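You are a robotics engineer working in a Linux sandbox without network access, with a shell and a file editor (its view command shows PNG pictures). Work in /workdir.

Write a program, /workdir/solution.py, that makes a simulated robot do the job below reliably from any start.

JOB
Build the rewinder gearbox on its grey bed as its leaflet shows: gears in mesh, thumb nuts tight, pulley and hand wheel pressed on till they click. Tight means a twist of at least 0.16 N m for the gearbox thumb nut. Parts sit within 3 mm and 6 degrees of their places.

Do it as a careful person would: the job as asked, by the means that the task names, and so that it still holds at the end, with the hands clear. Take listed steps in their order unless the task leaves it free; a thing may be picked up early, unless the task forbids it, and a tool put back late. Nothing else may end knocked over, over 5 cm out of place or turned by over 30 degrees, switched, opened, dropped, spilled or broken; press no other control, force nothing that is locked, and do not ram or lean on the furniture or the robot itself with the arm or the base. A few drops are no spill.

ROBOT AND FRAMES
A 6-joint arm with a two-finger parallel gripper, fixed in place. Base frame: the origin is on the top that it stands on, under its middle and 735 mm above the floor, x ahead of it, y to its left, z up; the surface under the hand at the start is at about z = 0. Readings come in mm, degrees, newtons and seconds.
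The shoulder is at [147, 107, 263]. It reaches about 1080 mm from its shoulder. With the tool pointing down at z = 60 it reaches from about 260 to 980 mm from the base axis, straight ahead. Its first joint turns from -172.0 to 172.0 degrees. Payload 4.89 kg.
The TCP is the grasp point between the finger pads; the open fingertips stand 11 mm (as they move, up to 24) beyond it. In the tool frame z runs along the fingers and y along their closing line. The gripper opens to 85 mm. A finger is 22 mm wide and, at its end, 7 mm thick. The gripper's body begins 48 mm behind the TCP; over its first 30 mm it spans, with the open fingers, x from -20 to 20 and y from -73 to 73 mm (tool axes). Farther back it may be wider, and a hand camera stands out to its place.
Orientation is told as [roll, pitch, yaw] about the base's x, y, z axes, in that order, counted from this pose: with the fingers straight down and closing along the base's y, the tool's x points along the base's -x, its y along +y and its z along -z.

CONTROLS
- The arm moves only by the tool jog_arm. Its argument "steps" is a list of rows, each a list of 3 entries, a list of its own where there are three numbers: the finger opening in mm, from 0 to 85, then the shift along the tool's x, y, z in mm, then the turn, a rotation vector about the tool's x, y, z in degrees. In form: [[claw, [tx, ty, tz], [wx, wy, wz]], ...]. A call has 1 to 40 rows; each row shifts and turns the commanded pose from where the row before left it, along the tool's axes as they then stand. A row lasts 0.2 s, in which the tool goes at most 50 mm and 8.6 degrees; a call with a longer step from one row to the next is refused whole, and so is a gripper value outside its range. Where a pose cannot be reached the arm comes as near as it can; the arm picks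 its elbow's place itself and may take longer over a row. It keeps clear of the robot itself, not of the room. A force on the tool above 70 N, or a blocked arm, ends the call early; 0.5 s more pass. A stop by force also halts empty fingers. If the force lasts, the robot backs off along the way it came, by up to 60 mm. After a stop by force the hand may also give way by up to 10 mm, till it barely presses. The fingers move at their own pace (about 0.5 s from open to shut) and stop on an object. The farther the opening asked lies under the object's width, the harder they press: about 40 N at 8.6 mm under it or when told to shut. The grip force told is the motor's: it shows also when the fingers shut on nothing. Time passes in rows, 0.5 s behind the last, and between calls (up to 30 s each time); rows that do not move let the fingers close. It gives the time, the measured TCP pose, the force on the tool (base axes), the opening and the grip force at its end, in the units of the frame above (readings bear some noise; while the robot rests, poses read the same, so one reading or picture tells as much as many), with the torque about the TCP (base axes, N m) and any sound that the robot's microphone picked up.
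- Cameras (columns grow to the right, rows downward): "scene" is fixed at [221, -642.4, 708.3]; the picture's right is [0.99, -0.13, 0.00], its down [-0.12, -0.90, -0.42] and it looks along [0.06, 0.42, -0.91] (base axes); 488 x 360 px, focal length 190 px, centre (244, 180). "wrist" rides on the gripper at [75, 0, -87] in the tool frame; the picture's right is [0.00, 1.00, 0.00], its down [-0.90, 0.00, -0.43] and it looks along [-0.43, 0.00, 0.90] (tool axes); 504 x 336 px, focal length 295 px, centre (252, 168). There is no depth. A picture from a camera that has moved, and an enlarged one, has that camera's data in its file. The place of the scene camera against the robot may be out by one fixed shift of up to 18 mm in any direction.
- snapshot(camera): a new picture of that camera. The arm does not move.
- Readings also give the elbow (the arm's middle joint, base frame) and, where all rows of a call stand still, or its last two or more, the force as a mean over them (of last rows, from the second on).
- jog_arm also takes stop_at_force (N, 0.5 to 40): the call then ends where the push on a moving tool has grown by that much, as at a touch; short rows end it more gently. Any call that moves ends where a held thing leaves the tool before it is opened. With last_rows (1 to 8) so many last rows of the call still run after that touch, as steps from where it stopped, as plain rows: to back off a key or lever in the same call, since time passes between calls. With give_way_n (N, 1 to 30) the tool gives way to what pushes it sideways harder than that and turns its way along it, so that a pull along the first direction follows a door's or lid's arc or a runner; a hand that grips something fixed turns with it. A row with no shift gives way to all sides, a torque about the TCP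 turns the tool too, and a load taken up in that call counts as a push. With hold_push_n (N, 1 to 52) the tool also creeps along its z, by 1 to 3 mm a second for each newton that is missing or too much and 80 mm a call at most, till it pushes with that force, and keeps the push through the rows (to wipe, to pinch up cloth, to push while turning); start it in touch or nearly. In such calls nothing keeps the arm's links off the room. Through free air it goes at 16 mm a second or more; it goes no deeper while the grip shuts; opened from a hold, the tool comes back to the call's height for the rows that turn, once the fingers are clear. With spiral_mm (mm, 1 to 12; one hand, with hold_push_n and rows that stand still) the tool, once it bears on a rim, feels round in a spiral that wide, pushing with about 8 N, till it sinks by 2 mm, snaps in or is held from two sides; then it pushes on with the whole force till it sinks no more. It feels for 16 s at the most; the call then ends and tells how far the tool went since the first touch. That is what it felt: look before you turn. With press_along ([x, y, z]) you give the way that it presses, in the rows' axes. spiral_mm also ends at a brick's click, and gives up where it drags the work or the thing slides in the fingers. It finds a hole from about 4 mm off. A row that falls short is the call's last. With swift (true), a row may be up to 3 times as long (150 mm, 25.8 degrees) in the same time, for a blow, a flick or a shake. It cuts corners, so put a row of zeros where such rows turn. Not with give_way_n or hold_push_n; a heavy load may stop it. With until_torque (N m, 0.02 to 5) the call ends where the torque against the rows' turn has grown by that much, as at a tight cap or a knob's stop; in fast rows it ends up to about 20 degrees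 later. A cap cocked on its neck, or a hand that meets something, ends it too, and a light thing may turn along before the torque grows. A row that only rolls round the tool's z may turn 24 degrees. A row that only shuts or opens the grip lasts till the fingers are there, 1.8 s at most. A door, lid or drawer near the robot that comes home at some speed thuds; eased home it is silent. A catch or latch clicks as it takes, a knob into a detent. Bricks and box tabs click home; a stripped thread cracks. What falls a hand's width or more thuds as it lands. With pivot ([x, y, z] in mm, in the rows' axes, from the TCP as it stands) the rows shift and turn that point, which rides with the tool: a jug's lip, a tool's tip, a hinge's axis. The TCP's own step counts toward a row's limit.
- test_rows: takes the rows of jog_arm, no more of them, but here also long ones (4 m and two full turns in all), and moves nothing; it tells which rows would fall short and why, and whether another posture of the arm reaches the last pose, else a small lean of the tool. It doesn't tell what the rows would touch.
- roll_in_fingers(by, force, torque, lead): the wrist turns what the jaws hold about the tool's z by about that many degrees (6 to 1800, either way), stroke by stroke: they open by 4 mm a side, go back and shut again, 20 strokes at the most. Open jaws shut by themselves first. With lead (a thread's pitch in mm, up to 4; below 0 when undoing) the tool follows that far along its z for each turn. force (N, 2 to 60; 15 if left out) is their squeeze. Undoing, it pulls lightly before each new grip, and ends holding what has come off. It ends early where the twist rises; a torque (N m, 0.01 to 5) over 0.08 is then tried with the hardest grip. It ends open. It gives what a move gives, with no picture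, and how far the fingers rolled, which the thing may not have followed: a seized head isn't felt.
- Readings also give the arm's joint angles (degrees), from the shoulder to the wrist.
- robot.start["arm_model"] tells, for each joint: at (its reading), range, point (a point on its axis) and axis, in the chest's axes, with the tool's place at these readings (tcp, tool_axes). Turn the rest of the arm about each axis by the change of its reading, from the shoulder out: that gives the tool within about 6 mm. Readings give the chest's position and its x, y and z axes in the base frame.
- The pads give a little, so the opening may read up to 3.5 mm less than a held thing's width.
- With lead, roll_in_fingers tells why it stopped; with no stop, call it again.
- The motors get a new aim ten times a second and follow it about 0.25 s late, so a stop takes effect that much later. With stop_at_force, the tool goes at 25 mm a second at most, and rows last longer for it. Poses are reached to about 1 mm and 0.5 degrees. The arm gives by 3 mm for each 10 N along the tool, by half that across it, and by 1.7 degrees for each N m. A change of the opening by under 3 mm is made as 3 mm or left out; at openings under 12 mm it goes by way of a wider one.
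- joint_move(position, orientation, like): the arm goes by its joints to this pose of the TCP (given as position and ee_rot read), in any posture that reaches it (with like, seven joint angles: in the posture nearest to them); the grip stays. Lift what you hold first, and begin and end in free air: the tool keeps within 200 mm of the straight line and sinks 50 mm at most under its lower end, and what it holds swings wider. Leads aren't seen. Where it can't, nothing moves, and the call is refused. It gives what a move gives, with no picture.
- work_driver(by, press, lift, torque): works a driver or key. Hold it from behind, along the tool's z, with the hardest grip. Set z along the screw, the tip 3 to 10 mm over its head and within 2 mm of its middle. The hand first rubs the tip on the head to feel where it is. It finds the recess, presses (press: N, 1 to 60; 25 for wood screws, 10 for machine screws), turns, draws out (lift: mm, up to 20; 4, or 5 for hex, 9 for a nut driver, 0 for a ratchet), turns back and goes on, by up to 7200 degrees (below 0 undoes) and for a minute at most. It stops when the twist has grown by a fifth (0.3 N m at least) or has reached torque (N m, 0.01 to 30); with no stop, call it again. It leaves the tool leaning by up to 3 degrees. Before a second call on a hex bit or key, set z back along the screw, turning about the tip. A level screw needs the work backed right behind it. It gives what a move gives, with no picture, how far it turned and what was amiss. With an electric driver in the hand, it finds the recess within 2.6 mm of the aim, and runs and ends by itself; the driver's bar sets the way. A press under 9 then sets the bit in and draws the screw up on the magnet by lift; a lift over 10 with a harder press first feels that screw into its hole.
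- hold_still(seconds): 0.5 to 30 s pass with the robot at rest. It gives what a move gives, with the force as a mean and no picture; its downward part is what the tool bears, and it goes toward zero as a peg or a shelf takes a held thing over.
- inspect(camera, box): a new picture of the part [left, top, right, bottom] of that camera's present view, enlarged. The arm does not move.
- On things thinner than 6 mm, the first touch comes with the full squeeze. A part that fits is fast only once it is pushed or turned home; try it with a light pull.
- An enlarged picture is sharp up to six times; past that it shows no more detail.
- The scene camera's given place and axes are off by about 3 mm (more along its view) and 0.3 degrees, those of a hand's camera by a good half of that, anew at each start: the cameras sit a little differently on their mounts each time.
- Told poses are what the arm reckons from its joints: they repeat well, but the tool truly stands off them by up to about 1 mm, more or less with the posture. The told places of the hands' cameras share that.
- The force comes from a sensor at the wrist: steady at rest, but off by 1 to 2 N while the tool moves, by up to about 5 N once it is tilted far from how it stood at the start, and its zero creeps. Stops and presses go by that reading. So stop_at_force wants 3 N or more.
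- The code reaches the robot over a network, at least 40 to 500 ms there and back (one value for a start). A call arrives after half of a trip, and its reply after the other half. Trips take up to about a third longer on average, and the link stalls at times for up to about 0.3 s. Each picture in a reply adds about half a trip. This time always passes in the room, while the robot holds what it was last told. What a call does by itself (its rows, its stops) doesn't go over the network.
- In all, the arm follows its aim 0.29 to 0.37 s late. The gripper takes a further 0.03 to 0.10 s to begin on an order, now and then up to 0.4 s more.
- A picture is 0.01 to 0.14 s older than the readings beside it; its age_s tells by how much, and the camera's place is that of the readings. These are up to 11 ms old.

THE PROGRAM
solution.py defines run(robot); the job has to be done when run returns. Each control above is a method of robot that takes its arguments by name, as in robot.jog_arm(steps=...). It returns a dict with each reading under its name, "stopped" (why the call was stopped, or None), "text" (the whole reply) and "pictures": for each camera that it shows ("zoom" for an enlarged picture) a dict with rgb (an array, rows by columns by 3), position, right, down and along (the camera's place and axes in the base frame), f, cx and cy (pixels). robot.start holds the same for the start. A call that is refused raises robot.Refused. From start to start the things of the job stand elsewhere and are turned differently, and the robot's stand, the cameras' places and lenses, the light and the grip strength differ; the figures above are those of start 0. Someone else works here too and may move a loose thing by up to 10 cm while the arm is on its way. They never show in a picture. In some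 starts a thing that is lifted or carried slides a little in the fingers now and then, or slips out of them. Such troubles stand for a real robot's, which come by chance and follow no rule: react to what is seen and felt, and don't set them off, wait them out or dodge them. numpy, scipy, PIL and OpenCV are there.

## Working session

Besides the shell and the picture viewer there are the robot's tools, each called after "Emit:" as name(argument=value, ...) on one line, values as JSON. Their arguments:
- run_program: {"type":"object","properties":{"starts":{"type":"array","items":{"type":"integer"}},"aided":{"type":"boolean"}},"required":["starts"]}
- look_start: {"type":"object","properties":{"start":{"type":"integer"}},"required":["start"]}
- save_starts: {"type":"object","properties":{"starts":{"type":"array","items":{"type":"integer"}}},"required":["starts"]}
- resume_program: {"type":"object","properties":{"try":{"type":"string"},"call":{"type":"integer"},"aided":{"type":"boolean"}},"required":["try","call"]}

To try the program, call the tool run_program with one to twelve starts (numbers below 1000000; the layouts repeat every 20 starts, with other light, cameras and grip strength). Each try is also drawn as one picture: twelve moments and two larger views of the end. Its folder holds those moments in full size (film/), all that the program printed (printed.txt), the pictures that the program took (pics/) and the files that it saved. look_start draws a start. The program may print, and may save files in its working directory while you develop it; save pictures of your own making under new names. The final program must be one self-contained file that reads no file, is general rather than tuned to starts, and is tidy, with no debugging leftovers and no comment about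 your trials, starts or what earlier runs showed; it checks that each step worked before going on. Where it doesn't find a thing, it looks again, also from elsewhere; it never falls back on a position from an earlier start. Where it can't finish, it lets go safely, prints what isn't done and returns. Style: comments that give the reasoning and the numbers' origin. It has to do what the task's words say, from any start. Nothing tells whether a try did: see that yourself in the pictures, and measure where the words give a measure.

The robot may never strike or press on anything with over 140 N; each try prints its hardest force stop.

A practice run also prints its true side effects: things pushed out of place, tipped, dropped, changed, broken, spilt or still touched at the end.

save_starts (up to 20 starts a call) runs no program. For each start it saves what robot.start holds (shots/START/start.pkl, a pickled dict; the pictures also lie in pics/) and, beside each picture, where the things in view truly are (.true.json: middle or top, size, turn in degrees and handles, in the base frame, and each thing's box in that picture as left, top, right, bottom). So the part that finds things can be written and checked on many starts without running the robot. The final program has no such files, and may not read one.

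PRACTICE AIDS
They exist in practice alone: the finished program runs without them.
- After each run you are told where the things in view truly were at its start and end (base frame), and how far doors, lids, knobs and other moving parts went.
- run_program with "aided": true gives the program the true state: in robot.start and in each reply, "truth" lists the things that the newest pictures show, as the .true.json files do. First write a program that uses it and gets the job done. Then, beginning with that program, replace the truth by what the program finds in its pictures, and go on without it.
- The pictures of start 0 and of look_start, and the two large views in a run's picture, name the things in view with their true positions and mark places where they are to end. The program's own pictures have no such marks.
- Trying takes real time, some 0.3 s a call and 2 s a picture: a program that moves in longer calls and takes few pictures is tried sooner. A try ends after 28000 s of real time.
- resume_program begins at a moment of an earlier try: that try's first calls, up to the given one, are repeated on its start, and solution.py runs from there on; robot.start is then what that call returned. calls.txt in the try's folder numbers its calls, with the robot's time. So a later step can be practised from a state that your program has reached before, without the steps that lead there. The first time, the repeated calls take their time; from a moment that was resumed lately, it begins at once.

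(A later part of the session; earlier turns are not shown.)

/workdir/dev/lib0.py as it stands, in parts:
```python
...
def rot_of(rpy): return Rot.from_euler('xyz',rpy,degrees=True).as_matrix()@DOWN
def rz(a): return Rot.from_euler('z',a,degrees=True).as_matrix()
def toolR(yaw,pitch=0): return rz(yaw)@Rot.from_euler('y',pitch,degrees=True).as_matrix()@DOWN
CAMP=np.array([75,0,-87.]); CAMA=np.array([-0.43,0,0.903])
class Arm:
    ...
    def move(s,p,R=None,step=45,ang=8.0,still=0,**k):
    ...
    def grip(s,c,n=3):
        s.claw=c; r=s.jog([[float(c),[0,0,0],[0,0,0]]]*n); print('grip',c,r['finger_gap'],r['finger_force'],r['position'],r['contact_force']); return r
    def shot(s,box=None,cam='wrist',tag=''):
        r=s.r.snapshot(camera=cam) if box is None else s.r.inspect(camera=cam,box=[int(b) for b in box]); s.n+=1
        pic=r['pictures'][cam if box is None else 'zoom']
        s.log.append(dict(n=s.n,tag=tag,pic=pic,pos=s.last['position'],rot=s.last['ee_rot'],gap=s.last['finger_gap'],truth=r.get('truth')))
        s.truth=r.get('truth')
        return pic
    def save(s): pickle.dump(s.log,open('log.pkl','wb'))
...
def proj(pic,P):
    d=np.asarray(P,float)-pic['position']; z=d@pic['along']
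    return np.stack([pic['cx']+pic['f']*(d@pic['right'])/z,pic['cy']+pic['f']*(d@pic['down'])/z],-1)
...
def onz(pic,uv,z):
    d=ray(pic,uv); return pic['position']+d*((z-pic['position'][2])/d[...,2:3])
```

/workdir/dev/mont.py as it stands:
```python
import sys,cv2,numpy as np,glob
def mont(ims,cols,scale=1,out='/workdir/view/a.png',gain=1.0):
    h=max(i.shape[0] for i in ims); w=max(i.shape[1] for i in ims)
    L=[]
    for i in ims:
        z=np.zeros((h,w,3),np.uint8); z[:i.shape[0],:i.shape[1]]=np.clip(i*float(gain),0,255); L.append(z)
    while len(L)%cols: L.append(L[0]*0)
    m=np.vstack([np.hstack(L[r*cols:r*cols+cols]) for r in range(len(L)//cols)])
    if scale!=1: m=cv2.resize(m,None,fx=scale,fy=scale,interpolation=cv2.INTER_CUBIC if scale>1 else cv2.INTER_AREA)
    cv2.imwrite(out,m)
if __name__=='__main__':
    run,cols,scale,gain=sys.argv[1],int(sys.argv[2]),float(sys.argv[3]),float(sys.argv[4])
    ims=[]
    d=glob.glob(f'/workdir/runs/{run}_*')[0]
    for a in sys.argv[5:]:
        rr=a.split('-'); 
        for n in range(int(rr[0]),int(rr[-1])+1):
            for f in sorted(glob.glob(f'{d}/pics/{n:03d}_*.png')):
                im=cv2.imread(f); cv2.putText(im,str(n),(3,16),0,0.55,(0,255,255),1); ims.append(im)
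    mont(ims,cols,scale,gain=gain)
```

```bash
cd /workdir; sed -E 's/(row [0-9]+)(, [0-9]+)+/\1../; s/would fall short//; s/\(1 is at the shoulder\)//' runs/006_start5/printed.txt | grep -v ^move | cut -c1-210 | head -36;  python3 dev/mont.py 006 4 1 1.5 1-100
```

```text
{'stopped': None, 'text': ": row 15.. (row 15: the arm would meet the robot's body; short by 5.0 mm and 0.0 degrees; no clear posture reaches the last pose from here)", 'would fall short': "row 15, 16, 17, 18, 
-20 10 0 0 in: : row 15.. (row 15: the arm would meet the robot's body; short by 5.0 mm and 0.0 degrees; no clear posture reaches the last pose
-20 10 -90 0 in: : row 15.. (row 15: the arm would meet the robot's body; short by 5.0 mm and 0.0 degrees; no clear posture reaches the last pose
-20 10 90 0 in: : row 15.. (row 15: the arm would meet the robot's body; short by 5.0 mm and 0.0 degrees; no clear posture reaches the last pose
-20 10 -170 0 in: : row 15.. (row 15: the arm would meet the robot's body; short by 5.0 mm and 0.0 degrees; no clear posture reaches the last pose
-20 10 0 20 in: : row 24.. (row 24: the arm would meet the robot's body; short by 5.0 mm and 0.0 degrees; no clear posture reaches the last pose from here)
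-20 10 0 -20 in: : row 8.. (row 8: the arm would meet the robot's body; short by 9.0 mm and 0.0 degrees; no clear post
-20 110 0 0 in: : row 18.. (row 18: the arm would meet the robot's body; short by 11.0 mm and 0.0 degrees; no clear posture reaches the last pose from here)
-20 110 -90 0 in: : row 18.. (row 18: the arm would meet the robot's body; short by 11.0 mm and 0.0 degrees; no clear posture reaches the last pose from here)
-20 110 90 0 in: : row 18.. (row 18: the arm would meet the robot's body; short by 11.0 mm and 0.0 degrees; no clear posture reaches the last pose from here)
-20 110 -170 0 in: : row 18.. (row 18: the arm would meet the robot's body; short by 10.0 mm and 0.0 degrees; no clear posture reaches the last pose from here)
-20 110 0 20 in: : row 27.. (row 27: the arm would meet the robot's body; short by 4.0 mm and 0.0 degrees; no clear posture reaches the last pose from here)
-20 110 0 -20 in: : row 8.. (row 8: the arm would meet the robot's body; short by 8.0 mm and 0.0 degrees; no clear post
-75 10 0 0 in: : row 12.. (row 12: the arm would meet the robot's body; short by 9.0 mm and 0.0 degrees; no clear posture reaches t
-75 10 -90 0 in: : row 14.. (row 14: the arm would meet the robot's body; short by 10.0 mm and 0.0 degrees; no clear posture reaches the last
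-75 10 90 0 in: : row 14.. (row 14: the arm would meet the robot's body; short by 10.0 mm and 0.0 degrees; no clear posture reaches the last
-75 10 -170 0 in: : row 1.. (row 1: joint 6 at its end ; short by 78.0 mm an
-75 10 0 20 in: : row 21.. (row 21: the arm would meet the robot's body; short by 10.0 mm and 0.0 degrees; no clear posture reaches the last pose from here)
-75 10 0 -20 in: : row 8.. (row 8: the arm would meet the robot's body; short by 9.0 mm and 0.0 degrees; no clear post
-75 110 0 0 in: : row 18.. (row 18: the arm would meet the robot's body; short by 11.0 mm and 0.0 degrees; no clear posture reaches the last pose from here)
-75 110 -90 0 in: : row 16.. (row 16: the arm would meet the robot's body; short by 8.0 mm and 0.0 degrees; no clear posture reaches the last pose fro
-75 110 90 0 in: : row 16.. (row 16: the arm would meet the robot's body; short by 8.0 mm and 0.0 degrees; no clear posture reaches the last pose fro
-75 110 -170 0 in: : row 1.. (row 1: joint 6 at its end ; short by 67.0 mm an
-75 110 0 20 in: : row 21.. (row 21: the arm would meet the robot's body; short by 5.0 mm and 0.0 degrees; no clear posture reaches the last pose from here)
-75 110 0 -20 in: : row 8.. (row 8: the arm would meet the robot's body; short by 8.0 mm and 0.0 degrees; no clear post
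-40 10 0 out: : row 15.. (row 15: joint 3 at its end ; short by 12.0 mm and 0.0 degrees; no clear posture reaches the last pose from here)
-40 10 -15 out: : row 20.. (row 20: joint 3 at its end ; short by 5.0 mm and 0.0 degrees; no clear posture reaches the last pose from here)
-40 10 -30 out: : row 25.. (row 25: joint 3 at its end ; short by 11.0 mm and 0.0 degrees; no clear posture reaches the last pose from here)
-40 110 0 out: : row 14.. (row 14: joint 3 at its end ; short by 7.0 mm and 0.0 degrees; no clear posture reaches the last pose from here)
-40 110 -15 out: : row 20.. (row 20: joint 3 at its end ; short by 6.0 mm and 0.0 degrees; no clear posture reaches the last pose from here)
-40 110 -30 out: : row 25.. (row 25: joint 3 at its end ; short by 6.0 mm and 0.0 degrees; no clear posture reaches the last pose from here)
-40 200 0 out: : row 13.. (row 13: joint 3 at its end ; short by 11.0 mm and 0.0 degrees; no clear posture reaches the last pose from here)
-40 200 -15 out: : row 19.. (row 19: joint 3 at its end ; short by 6.0 mm and 0.0 degrees; no clear posture reaches the last pose from here)
-40 200 -30 out: : row 25.. (row 25: joint 3 at its end ; short by 11.0 mm and 0.0 degrees; no clear posture reaches the last pose from here)
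```

View /workdir/view/a.png

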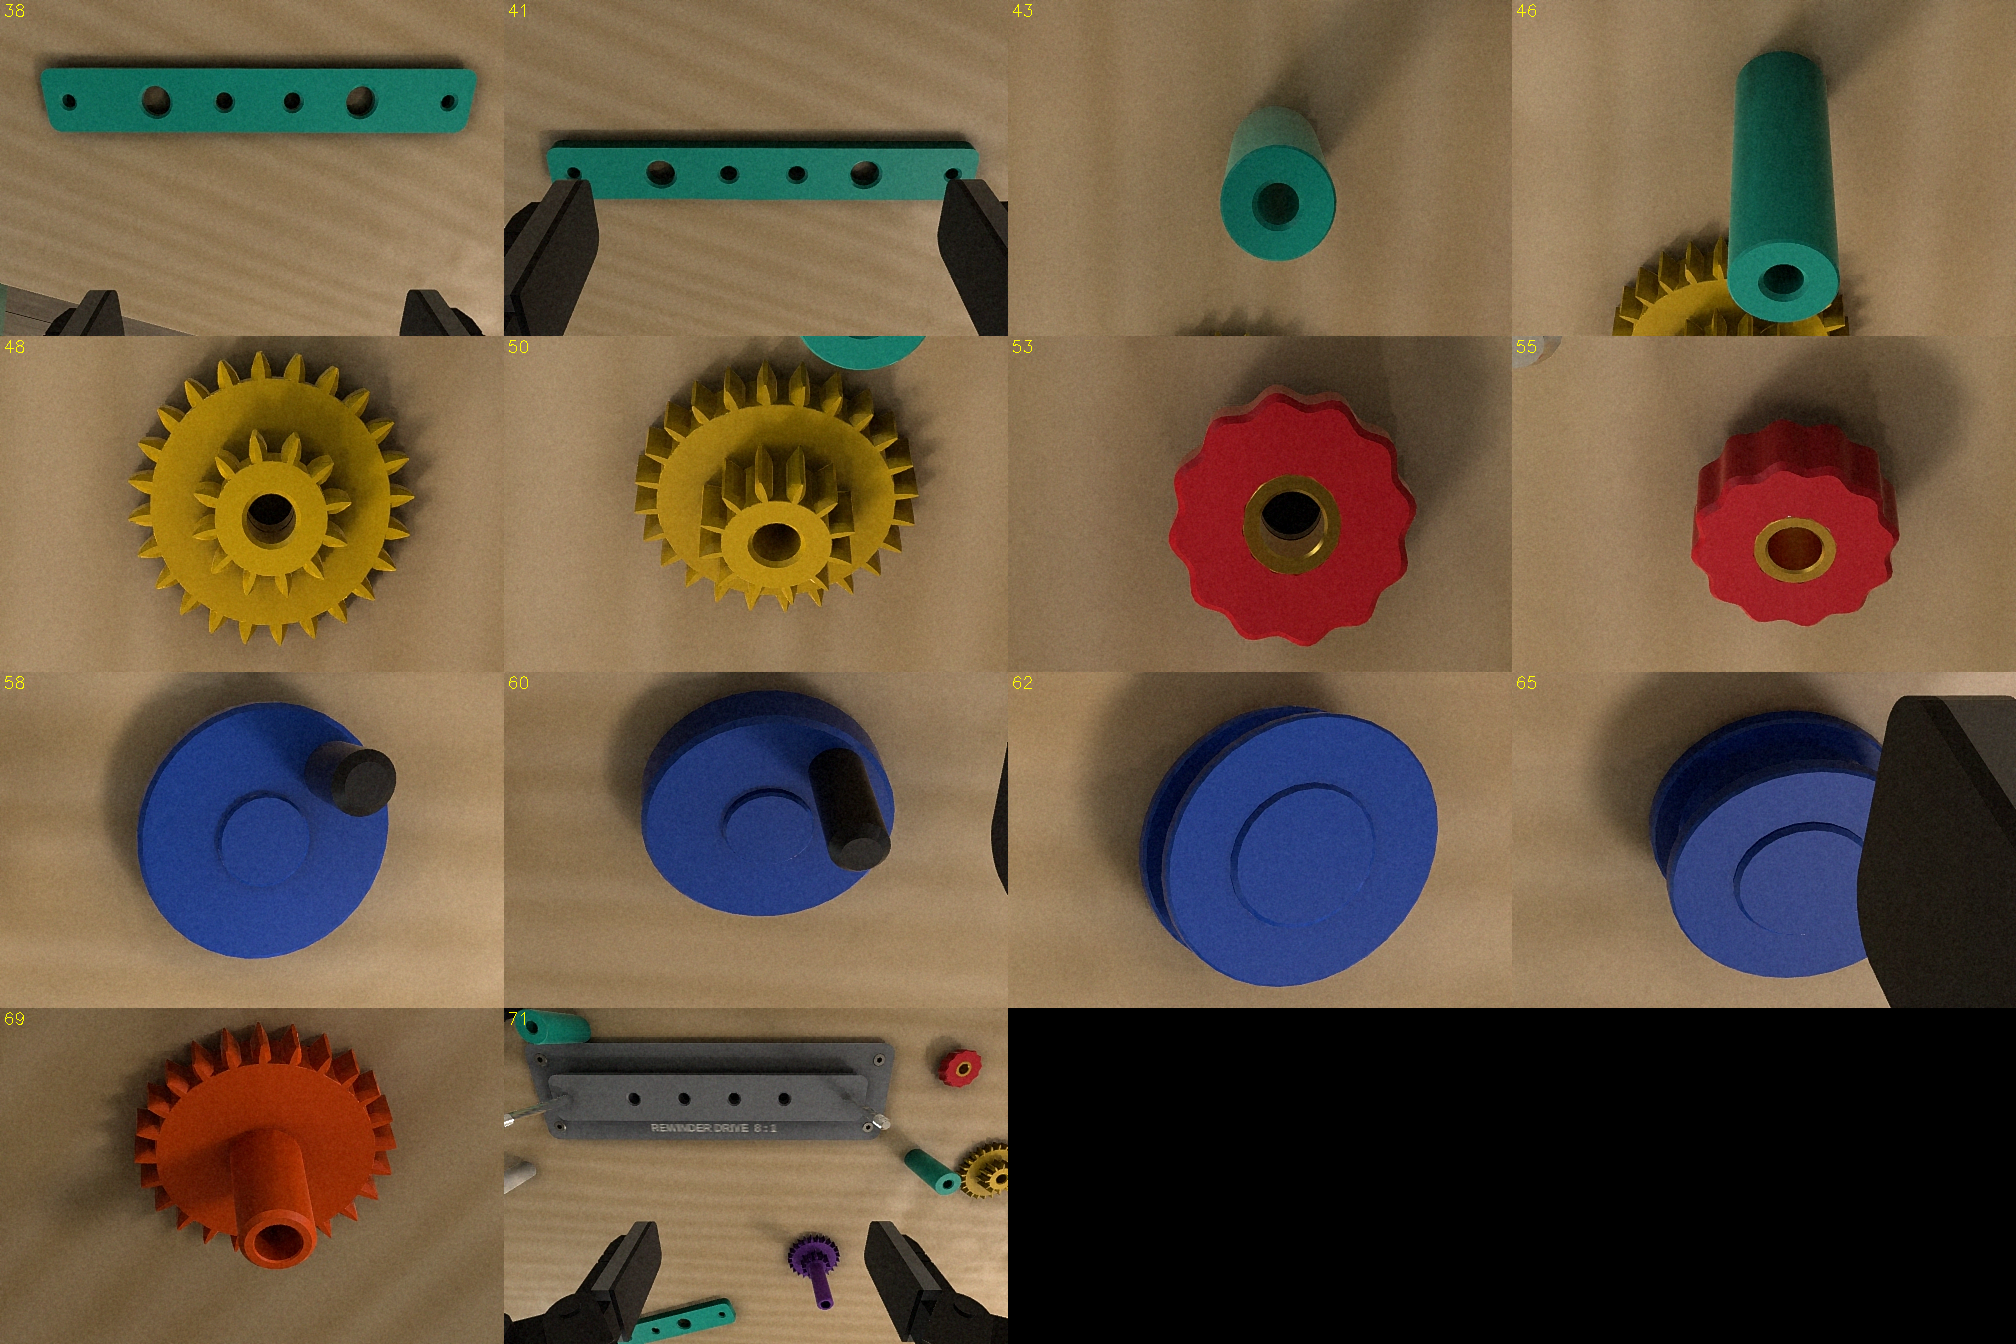

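```bash
cd /workdir
cat dev/lib0.py - > solution.py <<'EOF'
def look(a,P,half,tag,pic=None):
    R=a.R; 
    c=a.p+R@CAMP
    pic=dict(position=c,right=R@[0,1,0],down=R@[-0.903,0,-0.43],along=R@CAMA,f=294.8,cx=252,cy=168)
    uv=proj(pic,P); d=(np.array(P)-c)@pic['along']; h=min(168,max(28,half*294.8/d))
    x0=np.clip(uv[0]-1.5*h,0,504-3*h); y0=np.clip(uv[1]-h,0,336-2*h)
    return a.shot([x0,y0,x0+3*h,y0+2*h],tag=tag)
def run(robot):
    a=Arm(robot)
    a.move(np.array([480,-400,380]),toolR(-45))
    B=np.array([578,-347,20.]); u=rz(-45)@[1,0,0]
    for yaw,off,z in ((-45,20,110),(-45,-50,110),(45,0,110),(45,-70,130),(-135,20,110),(0,0,200)):
        R=toolR(yaw); fw=rz(yaw)@[1,0,0]
        a.move(np.array([B[0],B[1],z])+fw*off,R,still=3)
        a.shot(tag='bed')
        look(a,B,60,'holes')
    R=toolR(45); fw=rz(45)@[1,0,0]
    for s in (-1,1):
        P=B+u*100*s+[0,0,40]
        a.move(np.array([P[0],P[1],110])-fw*30,R,still=3)
        look(a,P,40,'stud')
        look(a,P+[0,0,30],12,'studtop')
    for g in (85,40,15,0):
        a.grip(g,4); a.shot(tag='fingers')
    a.save()
EOF
```

```text
(no output)
```

Emit:
run_program(starts=[5], aided=true)

```text
start 5: the program ran to its end; ended at 45 s after 33 calls; force stops 0; side effects: none; picture: runs/007_start5/film.png
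truly, at the start (base frame, mm): purple gear wheel middle [510.0, -517.0, 31.0], turned -162.0 degrees; green gear wheel middle [311.0, -219.0, 10.0], turned -60.0 degrees; long gear spacer middle [340.0, -133.0, 14.0], turned -26.0 degrees; yellow gear wheel middle [678.0, -551.0, 10.0], turned 117.0 degrees; extra long gear spacer middle [394.0, -267.0, 19.0], turned -45.0 degrees; orange gear wheel middle [267.0, -120.0, 16.0], turned 31.0 degrees; cover pillar middle [640.0, -498.0, 25.0], turned -40.0 degrees; cover pillar middle [524.0, -241.0, 25.0], turned 66.0 degrees; gearbox cover middle [297.0, -461.0, 4.0], turned -26.0 degrees; gearbox thumb nut middle [700.0, -454.0, 7.0], turned 53.0 degrees; gearbox thumb nut middle [879.0, -448.0, 7.0], turned -88.0 degrees; belt pulley middle [838.0, -594.0, 7.0], turned 106.0 degrees; hand wheel middle [746.0, -612.0, 19.0], turned 2.0 degrees; gearbox leaflet middle [711.0, -184.0, 133.0], turned -45.0 degrees
truly, at the end (base frame, mm): purple gear wheel middle [510.0, -517.0, 31.0], turned -162.0 degrees; green gear wheel middle [311.0, -219.0, 10.0], turned -60.0 degrees; long gear spacer middle [340.0, -133.0, 14.0], turned -26.0 degrees; yellow gear wheel middle [678.0, -551.0, 10.0], turned 117.0 degrees; extra long gear spacer middle [394.0, -267.0, 19.0], turned -45.0 degrees; orange gear wheel middle [267.0, -120.0, 16.0], turned 31.0 degrees; cover pillar middle [640.0, -498.0, 25.0], turned -40.0 degrees; cover pillar middle [524.0, -241.0, 25.0], turned 66.0 degrees; gearbox cover middle [297.0, -461.0, 4.0], turned -26.0 degrees; gearbox thumb nut middle [700.0, -454.0, 7.0], turned 53.0 degrees; gearbox thumb nut middle [879.0, -448.0, 7.0], turned -88.0 degrees; belt pulley middle [838.0,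 -594.0, 7.0], turned 106.0 degrees; hand wheel middle [746.0, -612.0, 19.0], turned 2.0 degrees; gearbox leaflet middle [711.0, -184.0, 133.0], turned -45.0 degrees; black lead plug middle [863.0, -656.0, 6.0], turned -45.0 degrees; shaft rack middle [456.0, -157.0, 10.0], turned -33.0 degrees
move 1 [ 480 -400  380] err [ 0.1  0.1 -0.5] [ 0.35 -0.21  0.1 ] F [0.2, -0.1, 0.0] gap 85.2 
move 2 [ 592.1 -361.1  110. ] err [ 1.16  0.24 -1.1 ] [ 0.14 -0.14  0.1 ] F [0.3, -0.6, 0.0] gap 85.2 
move 5 [ 542.6 -311.6  110. ] err [ 0.56  0.54 -0.6 ] [ 0.14 -0.14  0.1 ] F [0.4, -0.7, -0.4] gap 85.2 
move 8 [ 578. -347.  110.] err [ 0.7  0.8 -1.1] [ 0.07 -0.07 -0.  ] F [0.1, 0.2, -0.8] gap 85.2 
move 11 [ 528.5 -396.5  130. ] err [ 0.5  1.2 -0.9] [ 0.07 -0.07 -0.  ] F [0.6, -0.4, 0.1] gap 85.2 
move 14 [ 563.9 -361.1  110. ] err [ 1.04  0.54 -1.3 ] [-0.07  0.21 -0.  ] F [0.2, -0.6, -0.2] gap 85.2 
move 17 [ 578. -347.  200.] err [ 1.1  0.9 -1.3] [ 0.   0.  -0.2] F [-0.3, -0.2, -0.5] gap 85.2 
move 20 [ 486.1 -297.5  110. ] err [ 1.02  1.1  -1.6 ] [ 0.07 -0.07 -0.  ] F [0.1, 0.1, 0.2] gap 85.2 
move 23 [ 627.5 -438.9  110. ] err [ 1.    0.92 -1.3 ] [ 0.07 -0.07 -0.  ] F [-0.1, 0.3, -0.2] gap 85.2 
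grip 85 85.2 0.1 [628.5, -438.0, 108.7] [-0.1, -0.3, -0.2]
grip 40 39.6 0.0 [628.5, -438.0, 108.8] [0.2, -0.1, -0.2]
grip 15 14.8 0.0 [628.5, -438.0, 108.8] [0.0, -0.2, 0.0]
grip 0 0.0 36.7 [628.5, -438.0, 108.8] [-0.3, -0.2, 0.2]
```

```bash
cd /workdir; python3 dev/mont.py 007 4 1 1.5 1-100
```

```text
(no output)
```

View /workdir/view/a.png

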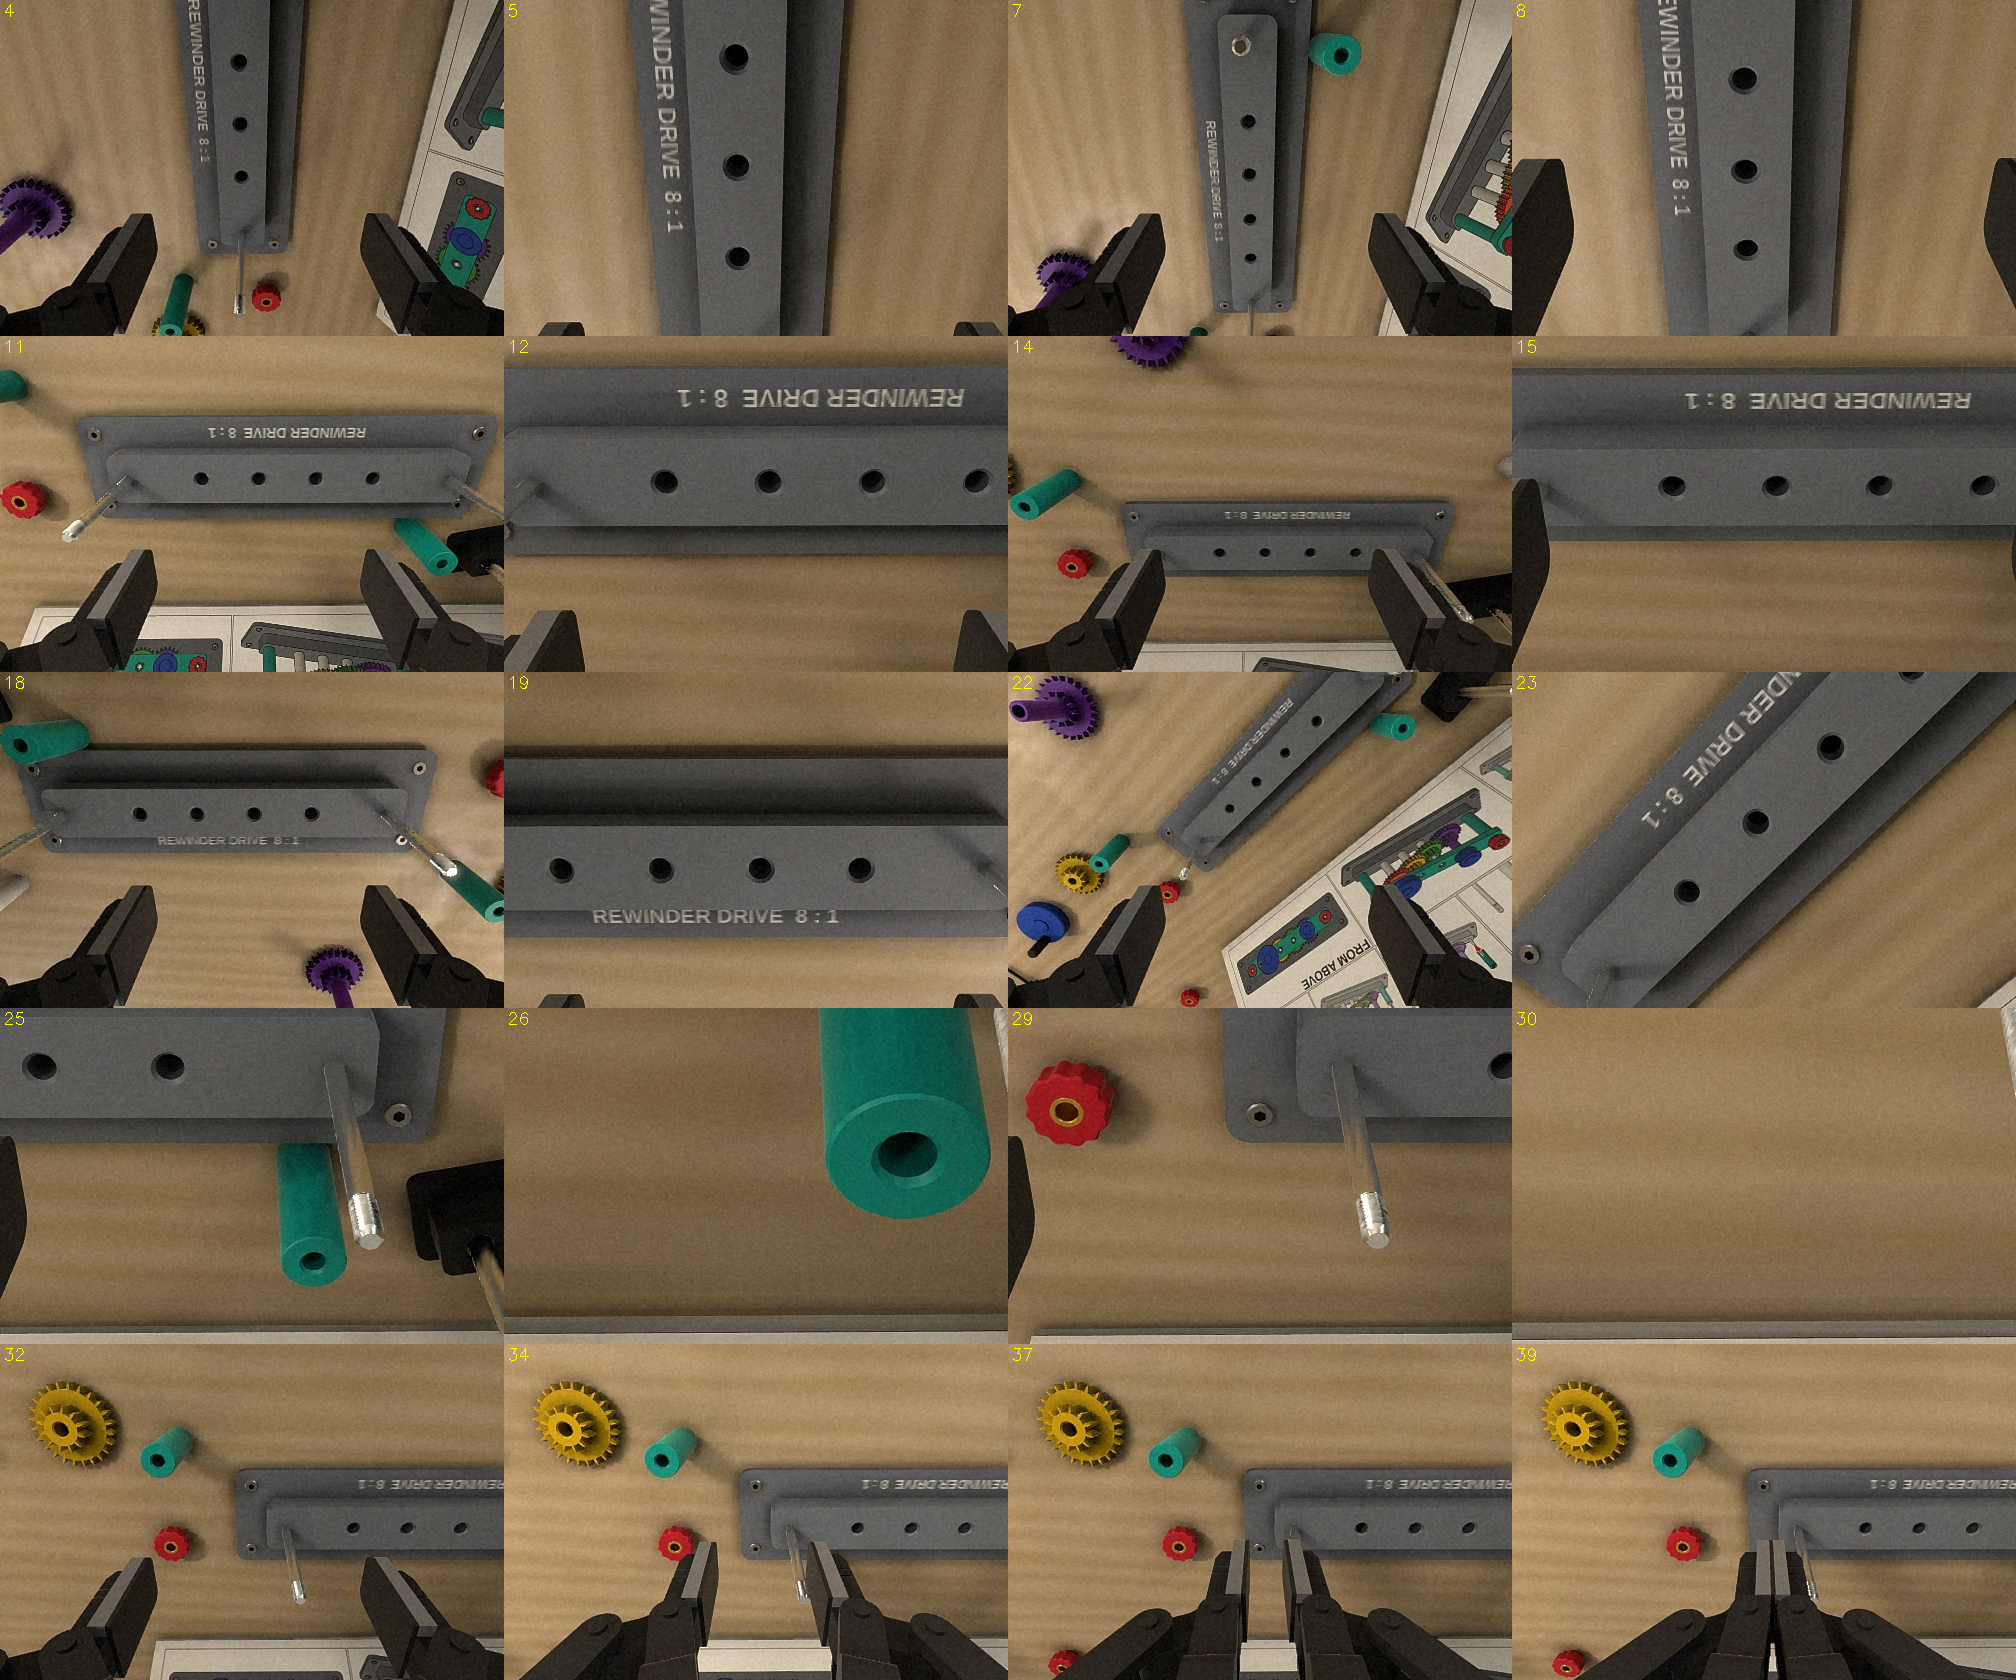

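```bash
cd /workdir; cat > dev/ba0.py <<'EOF'
import sys; sys.path.insert(0,'/workdir/dev')
from lib0 import *
from scipy.optimize import least_squares
log=pickle.load(open('/workdir/runs/007_start5/log.pkl','rb'))
def corr(pic,c):
    M=np.stack([pic['right'],pic['down'],pic['along']],1)
    U,_,Vt=np.linalg.svd(M); M=U@Vt
    M2=M@Rot.from_rotvec(c[3:],degrees=True).as_matrix()
    q=dict(pic); q['position']=pic['position']+M@c[:3]; q['right'],q['down'],q['along']=M2.T
    return q
def rect(pic,c,z,half,ppm,yaw=0,halfv=None):
    halfv=halfv or half
    a=np.arange(-half*ppm,half*ppm+1)/ppm; b=np.arange(-halfv*ppm,halfv*ppm+1)/ppm
    U,V=np.meshgrid(a,-b); u=rz(yaw)@[1,0,0]; v=rz(yaw)@[0,1,0]
    P=np.array([c[0],c[1],z])+U[...,None]*u+V[...,None]*v
    uv=proj(pic,P).astype(np.float32)-0.5
    return cv2.remap(pic['rgb'],uv[...,0],uv[...,1],cv2.INTER_CUBIC)
if __name__=='__main__':
    from mont import mont
    for l in log[:3]:
        p=l['pic']; R=rot_of(l['rot']); print(R.T@(p['position']-l['pos']),R.T@p['right'],R.T@p['down'],R.T@p['along'],p['f'],p['cx'],p['cy'])
    ims=[rect(l['pic'],[588,-346],20,140,3.5,-45,45)[...,::-1] for l in log if l['tag'] in('bed','holes')]
    mont(ims,2,1,gain=1.5)
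EOF
python3 dev/ba0.py
```

```text
[ 74.74094952   0.50658926 -87.49876475] [ 9.41690048e-04  1.00000354e+00 -1.10934298e-03] [-9.02762470e-01  2.79620267e-04 -4.30201645e-01] [-0.43014166  0.00140118  0.90281039] 294.8 252.0 168.0
[ 74.74094952   0.50658926 -87.49876475] [ 9.41690048e-04  1.00000354e+00 -1.10934298e-03] [-9.02762716e-01  4.21040547e-04 -4.30201151e-01] [-0.43014166  0.00140118  0.90281039] 514.2 252.9 243.0
[ 74.59952838   0.50494617 -87.09876804] [ 9.41690048e-04  1.00000180e+00 -6.09346028e-04] [-9.02621542e-01  5.63405781e-04 -4.30400655e-01] [-0.43049434  0.00090629  0.90260866] 294.8 252.0 168.0
```

View /workdir/view/a.png

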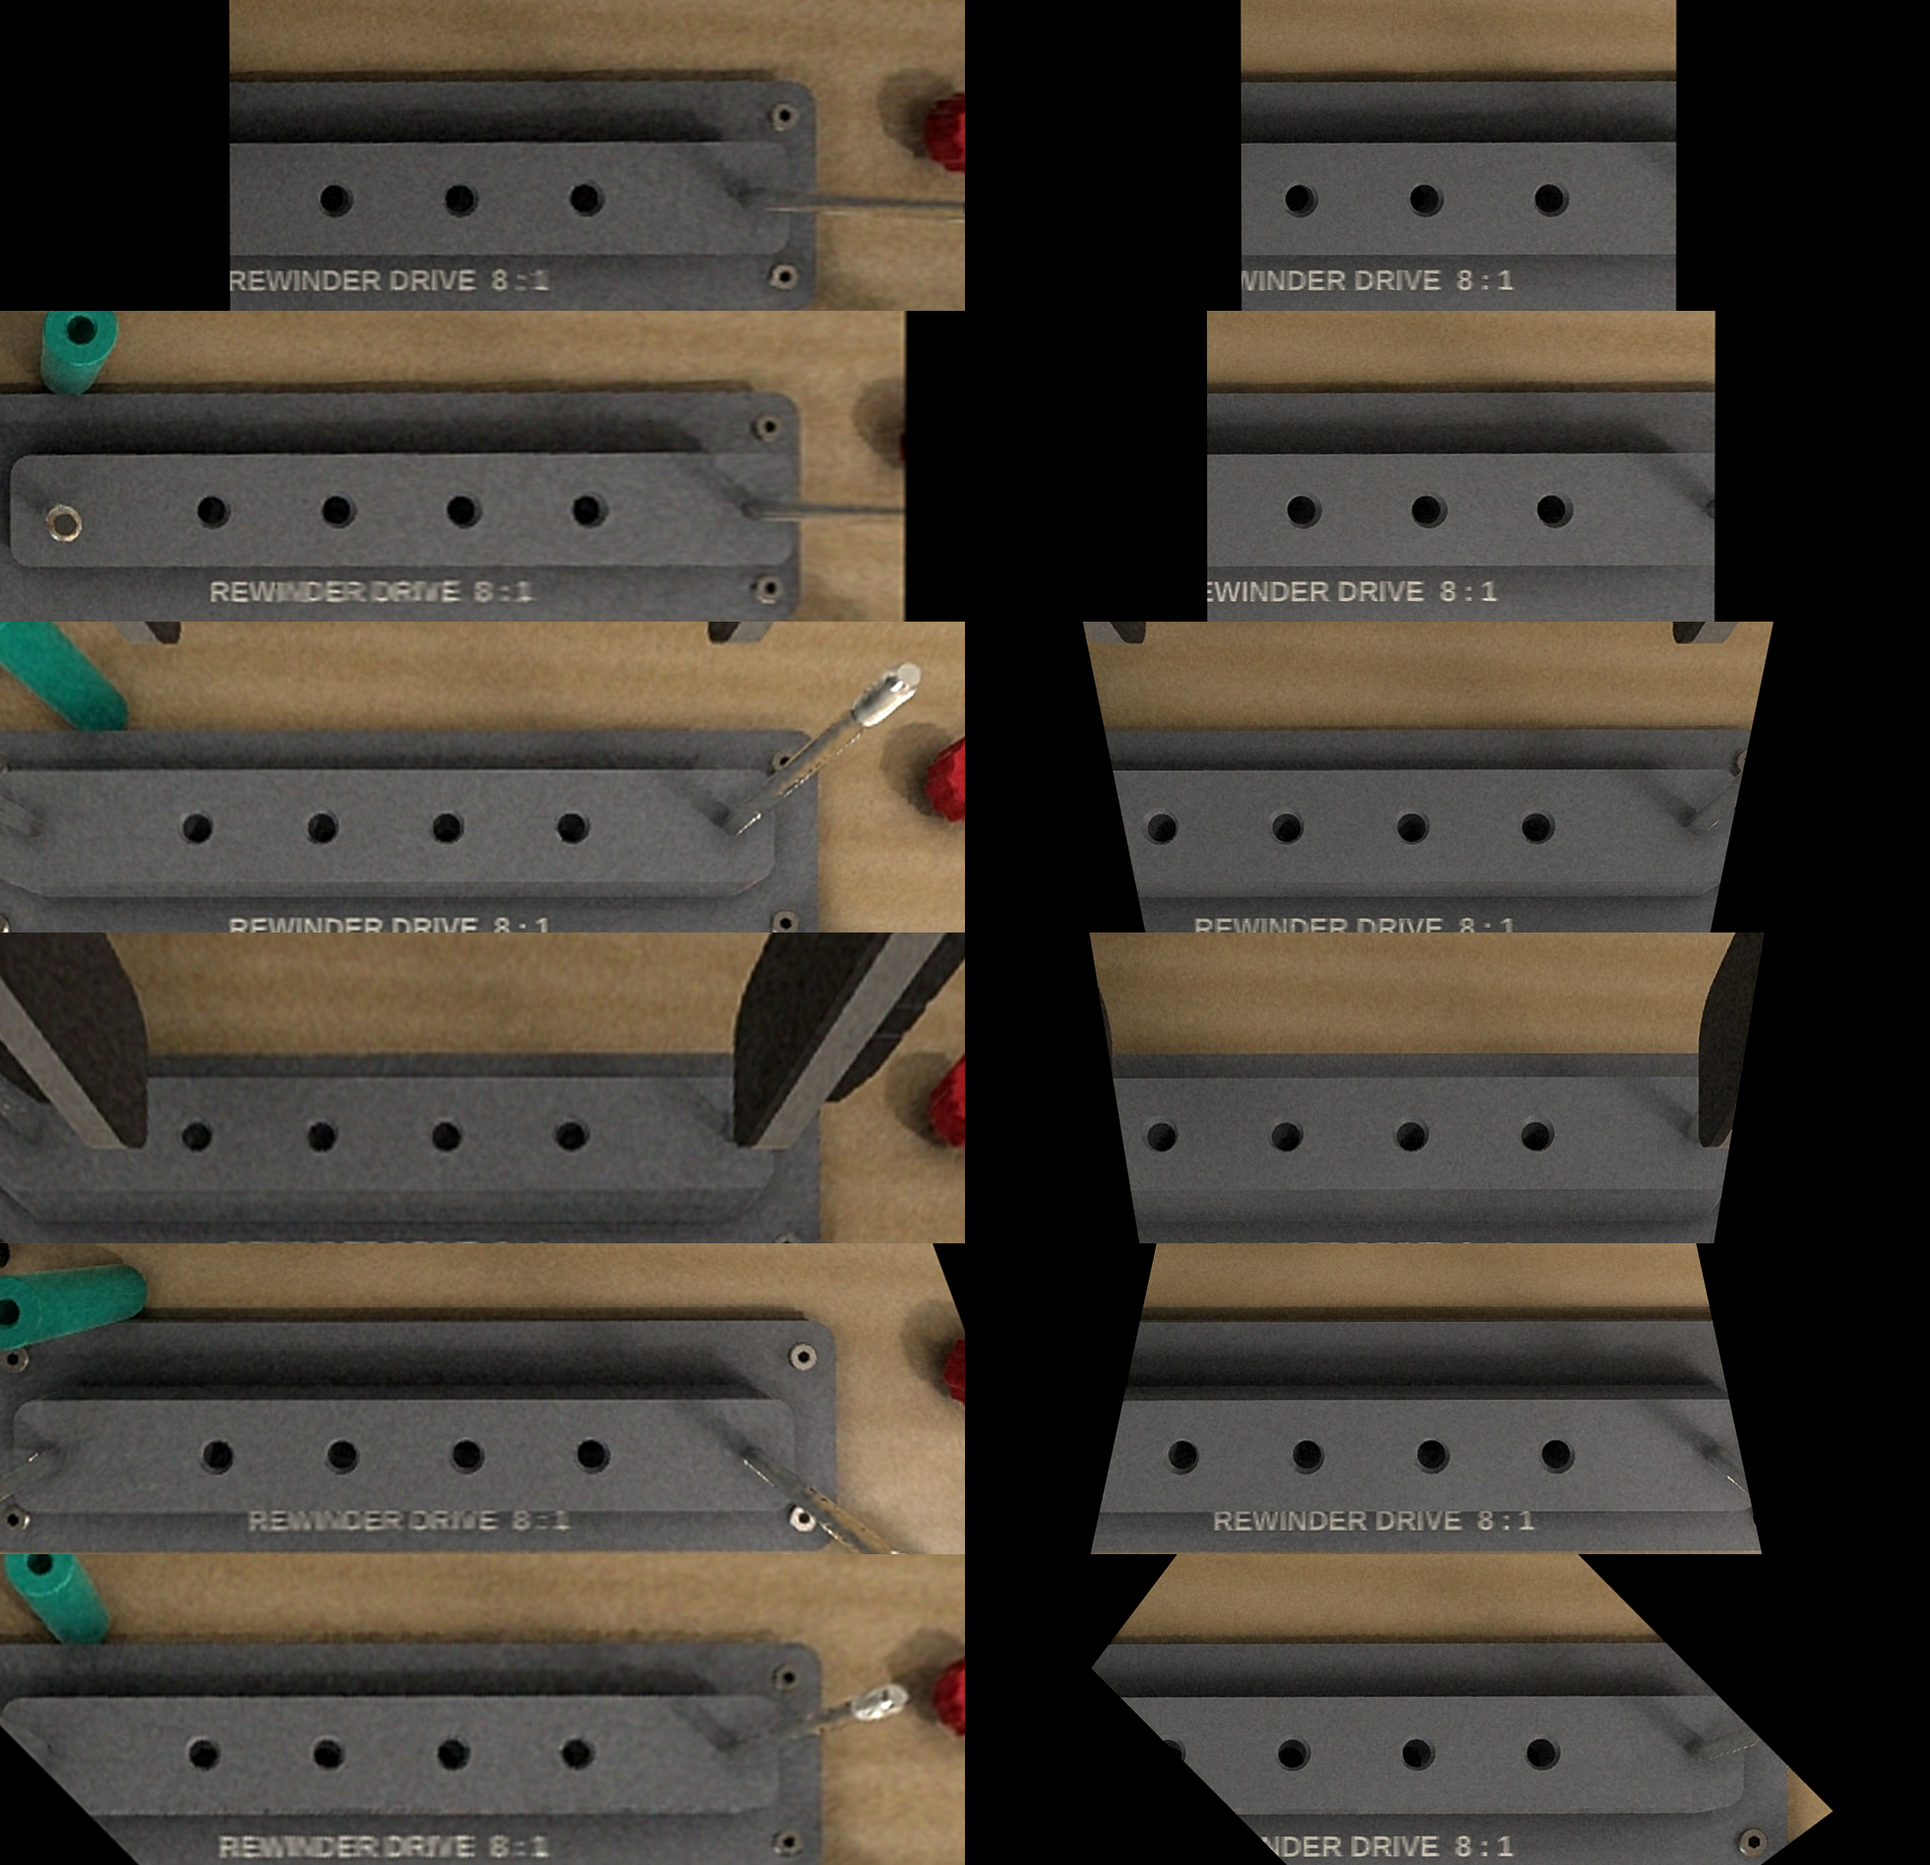

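```bash
cd /workdir; cat > dev/ba1.py <<'EOF'
from ba0 import *
np.set_printoptions(precision=2,suppress=True,linewidth=160)
for l in log:
    if l['tag'] in('bed','stud','fingers'):
        p=l['pic']; R=rot_of(l['rot']); print(R.T@(p['position']-l['pos']),R.T@p['right']*57.3,np.degrees(np.arcsin((R.T@p['along'])[:2])))
print()
for i in range(8):
    s=pickle.load(open(f'/workdir/shots/{i}/start.pkl','rb')); p=s['pictures']['wrist']; R=rot_of(s['ee_rot'])
    m=s['arm_model']; R2=np.array(m['tool_axes']).T
    print(i,R.T@(p['position']-s['position']),R.T@p['right']*57.3,np.degrees(np.arcsin((R.T@p['along'])[:2])),R2.T@(p['position']-m['tcp']-np.array([0,0,263])))
# dark-blob hole centres, then bundle adjustment
u=rz(-45)@[1,0,0]; obs=[]
for k,l in enumerate(log):
    if l['tag'] not in('holes','bed'): continue
    for j in range(4):
        c=np.array([588,-346,0])+u*(-78+36.2*j)
        im=rect(l['pic'],c,20,11,10).astype(float).mean(2)
        if im[[0,0,-1,-1],[0,-1,0,-1]].min()<5: continue
        m=(cv2.GaussianBlur(im,(0,0),1.5)<0.75*np.median(im)).astype(np.uint8)
        cs,_=cv2.findContours(m,cv2.RETR_EXTERNAL,cv2.CHAIN_APPROX_NONE); cc=max(cs,key=cv2.contourArea)
        (x,y),(a,b),_=cv2.fitEllipse(cc)
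        if max(a,b)>110: continue
        P=np.array([c[0]+(x-110)/10,c[1]-(y-110)/10,20]); obs.append((k,j,proj(l['pic'],P),a,b))
def res(x):
    H=x[6:].reshape(4,3); out=[]
    for k,j,uv,_,_ in obs:
        p=corr(log[k]['pic'],x[:6]); out+=list((onz(p,uv,H[j,2])-H[j])[:2])
    return np.r_[out,x[:3]*0.01,x[3:6]*0.1]
x0=np.r_[np.zeros(6),np.array([np.array([588,-346,20])+u*(-78+36.2*j) for j in range(4)]).ravel()]
r=least_squares(res,x0); print(r.x[:6]); H=r.x[6:].reshape(4,3); print(H,np.linalg.norm(np.diff(H,axis=0),axis=1))
for o,e in zip(obs,r.fun[:-6].reshape(-1,2)):
    if o[1]==2: print(o[0],o[1],e,round(o[3]),round(o[4]))
EOF
cd dev; python3 ba1.py
```

```text
[ 74.74   0.51 -87.5 ] [ 0.05 57.3  -0.06] [-25.48   0.08]
[ 74.6   0.5 -87.1] [ 0.05 57.3  -0.03] [-25.5    0.05]
[ 74.59  -0.49 -87.43] [-0.02 57.3  -0.03] [-25.48   0.02]
[ 74.45  -0.35 -87.03] [-0.02 57.3   0.  ] [-25.48  -0.01]
[ 75.78   0.27 -86.87] [ 0.02 57.3  -0.03] [-25.46   0.03]
[ 74.3   -0.06 -86.8 ] [ 0.03 57.3  -0.05] [-25.49   0.05]
[ 74.45  -0.49 -87.33] [ 0.06 57.3   0.04] [-25.46  -0.  ]
[ 74.31  -0.21 -87.13] [ 0.06 57.3   0.06] [-25.46  -0.03]
[ 74.46  -0.21 -87.  ] [ 0.06 57.3   0.05] [-25.56  -0.03]
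[ 74.39  -0.28 -86.9 ] [ 0.06 57.3   0.06] [-25.56  -0.03]
[ 74.39  -0.28 -86.9 ] [ 0.06 57.3   0.06] [-25.56  -0.03]
[ 74.31  -0.21 -87.03] [ 0.06 57.3   0.06] [-25.46  -0.03]

0 [ 74.95  -1.28 -87.23] [-0.08 57.3  -0.07] [-25.32   0.03] [ 75.49  -0.85 -87.11]
1 [ 74.   -0.2 -87. ] [ 0.01 57.3   0.09] [-25.47  -0.07] [ 74.37   0.06 -86.92]
2 [ 74.4  -0.5 -87.2] [-0.02 57.3  -0.04] [-25.49   0.03] [ 74.73  -0.22 -86.98]
3 [ 74.7   0.7 -87. ] [ 0.03 57.3  -0.09] [-25.5    0.09] [ 75.1    0.88 -87.  ]
4 [ 74.2   0.1 -87.4] [ 0.02 57.3   0.01] [-25.38   0.01] [ 74.53   0.76 -87.17]
5 [ 74.4   0.4 -86.9] [ 0.06 57.3  -0.02] [-25.51   0.05] [ 74.8    0.43 -87.  ]
6 [ 74.5   0.8 -87. ] [ 0.06 57.3  -0.02] [-25.48   0.04] [ 74.88   1.13 -87.02]
7 [ 75.9   0.3 -86.8] [ 0.03 57.3   0.04] [-25.46  -0.02] [ 76.36   0.58 -86.94]
[ 0. -0.  0.  0.  0. -0.]
[[ 532.85 -290.85   20.  ]
 [ 551.29 -318.62   11.83]
 [ 578.29 -345.28   11.4 ]
 [ 609.64 -367.64   20.  ]] [34.33 37.94 39.45]
7 2 [0. 0.] 27 75
```

```bash
cd /workdir/dev; python3 - <<'EOF'
s=open('ba1.py').read()
s=s.replace('[588,-346,0]','[579,-355,0]').replace('[588,-346,20]','[579,-355,20]')
i=s.index('for l in log'); j=s.index('# dark')
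s=s[:i]+'''
import sys
if len(sys.argv)>1:
  for l in log:
    p=l['pic']; M=np.stack([p['right'],p['down'],p['along']],1); a=np.radians(25.48)
    R=M@np.array([[0,1,0],[-np.cos(a),0,-np.sin(a)],[-np.sin(a),0,np.cos(a)]])
    p['position']=np.array(l['pos'])+R@[75,0,-87]
'''+s[j:]
open('ba1.py','w').write(s)
EOF
python3 ba1.py; python3 ba1.py 1
```

```text
[-2.56 -9.33 19.86  0.15 -0.11  0.05]
[[ 520.82 -301.54   -0.16]
 [ 546.22 -326.89   -0.22]
 [ 571.66 -352.26   -0.26]
 [ 597.08 -377.64   -0.21]] [35.89 35.92 35.92]
0 2 [0.09 0.04] 95 100
1 2 [ 0.12 -0.04] 91 98
2 2 [-0.01 -0.08] 92 104
3 2 [-0.07 -0.11] 92 105
4 2 [-0.03  0.05] 87 96
5 2 [ 0.16 -0.04] 87 93
6 2 [-0.23  0.09] 84 89
7 2 [-0.05  0.06] 83 98
8 2 [-0.   0.1] 93 98
9 2 [ 0.11 -0.01] 91 99
10 2 [ 0.03 -0.03] 91 95
11 2 [-0.09 -0.04] 90 95
[-2.51 -4.63  9.7   0.16 -0.12 -0.03]
[[ 519.93 -301.76   10.76]
 [ 545.37 -327.09   10.7 ]
 [ 570.86 -352.43   10.66]
 [ 596.32 -377.79   10.72]] [35.91 35.94 35.94]
0 2 [0.01 0.03] 94 100
1 2 [ 0.03 -0.05] 91 98
2 2 [-0.03  0.01] 92 104
3 2 [-0.07 -0.03] 92 105
4 2 [-0.01  0.05] 86 96
5 2 [ 0.14 -0.05] 87 93
6 2 [-0.16  0.12] 84 89
7 2 [0.02 0.07] 83 97
8 2 [ 0.03 -0.01] 93 98
9 2 [ 0.15 -0.11] 91 99
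10 2 [ 0.02 -0.01] 92 95
11 2 [-0.11 -0.02] 90 96
```

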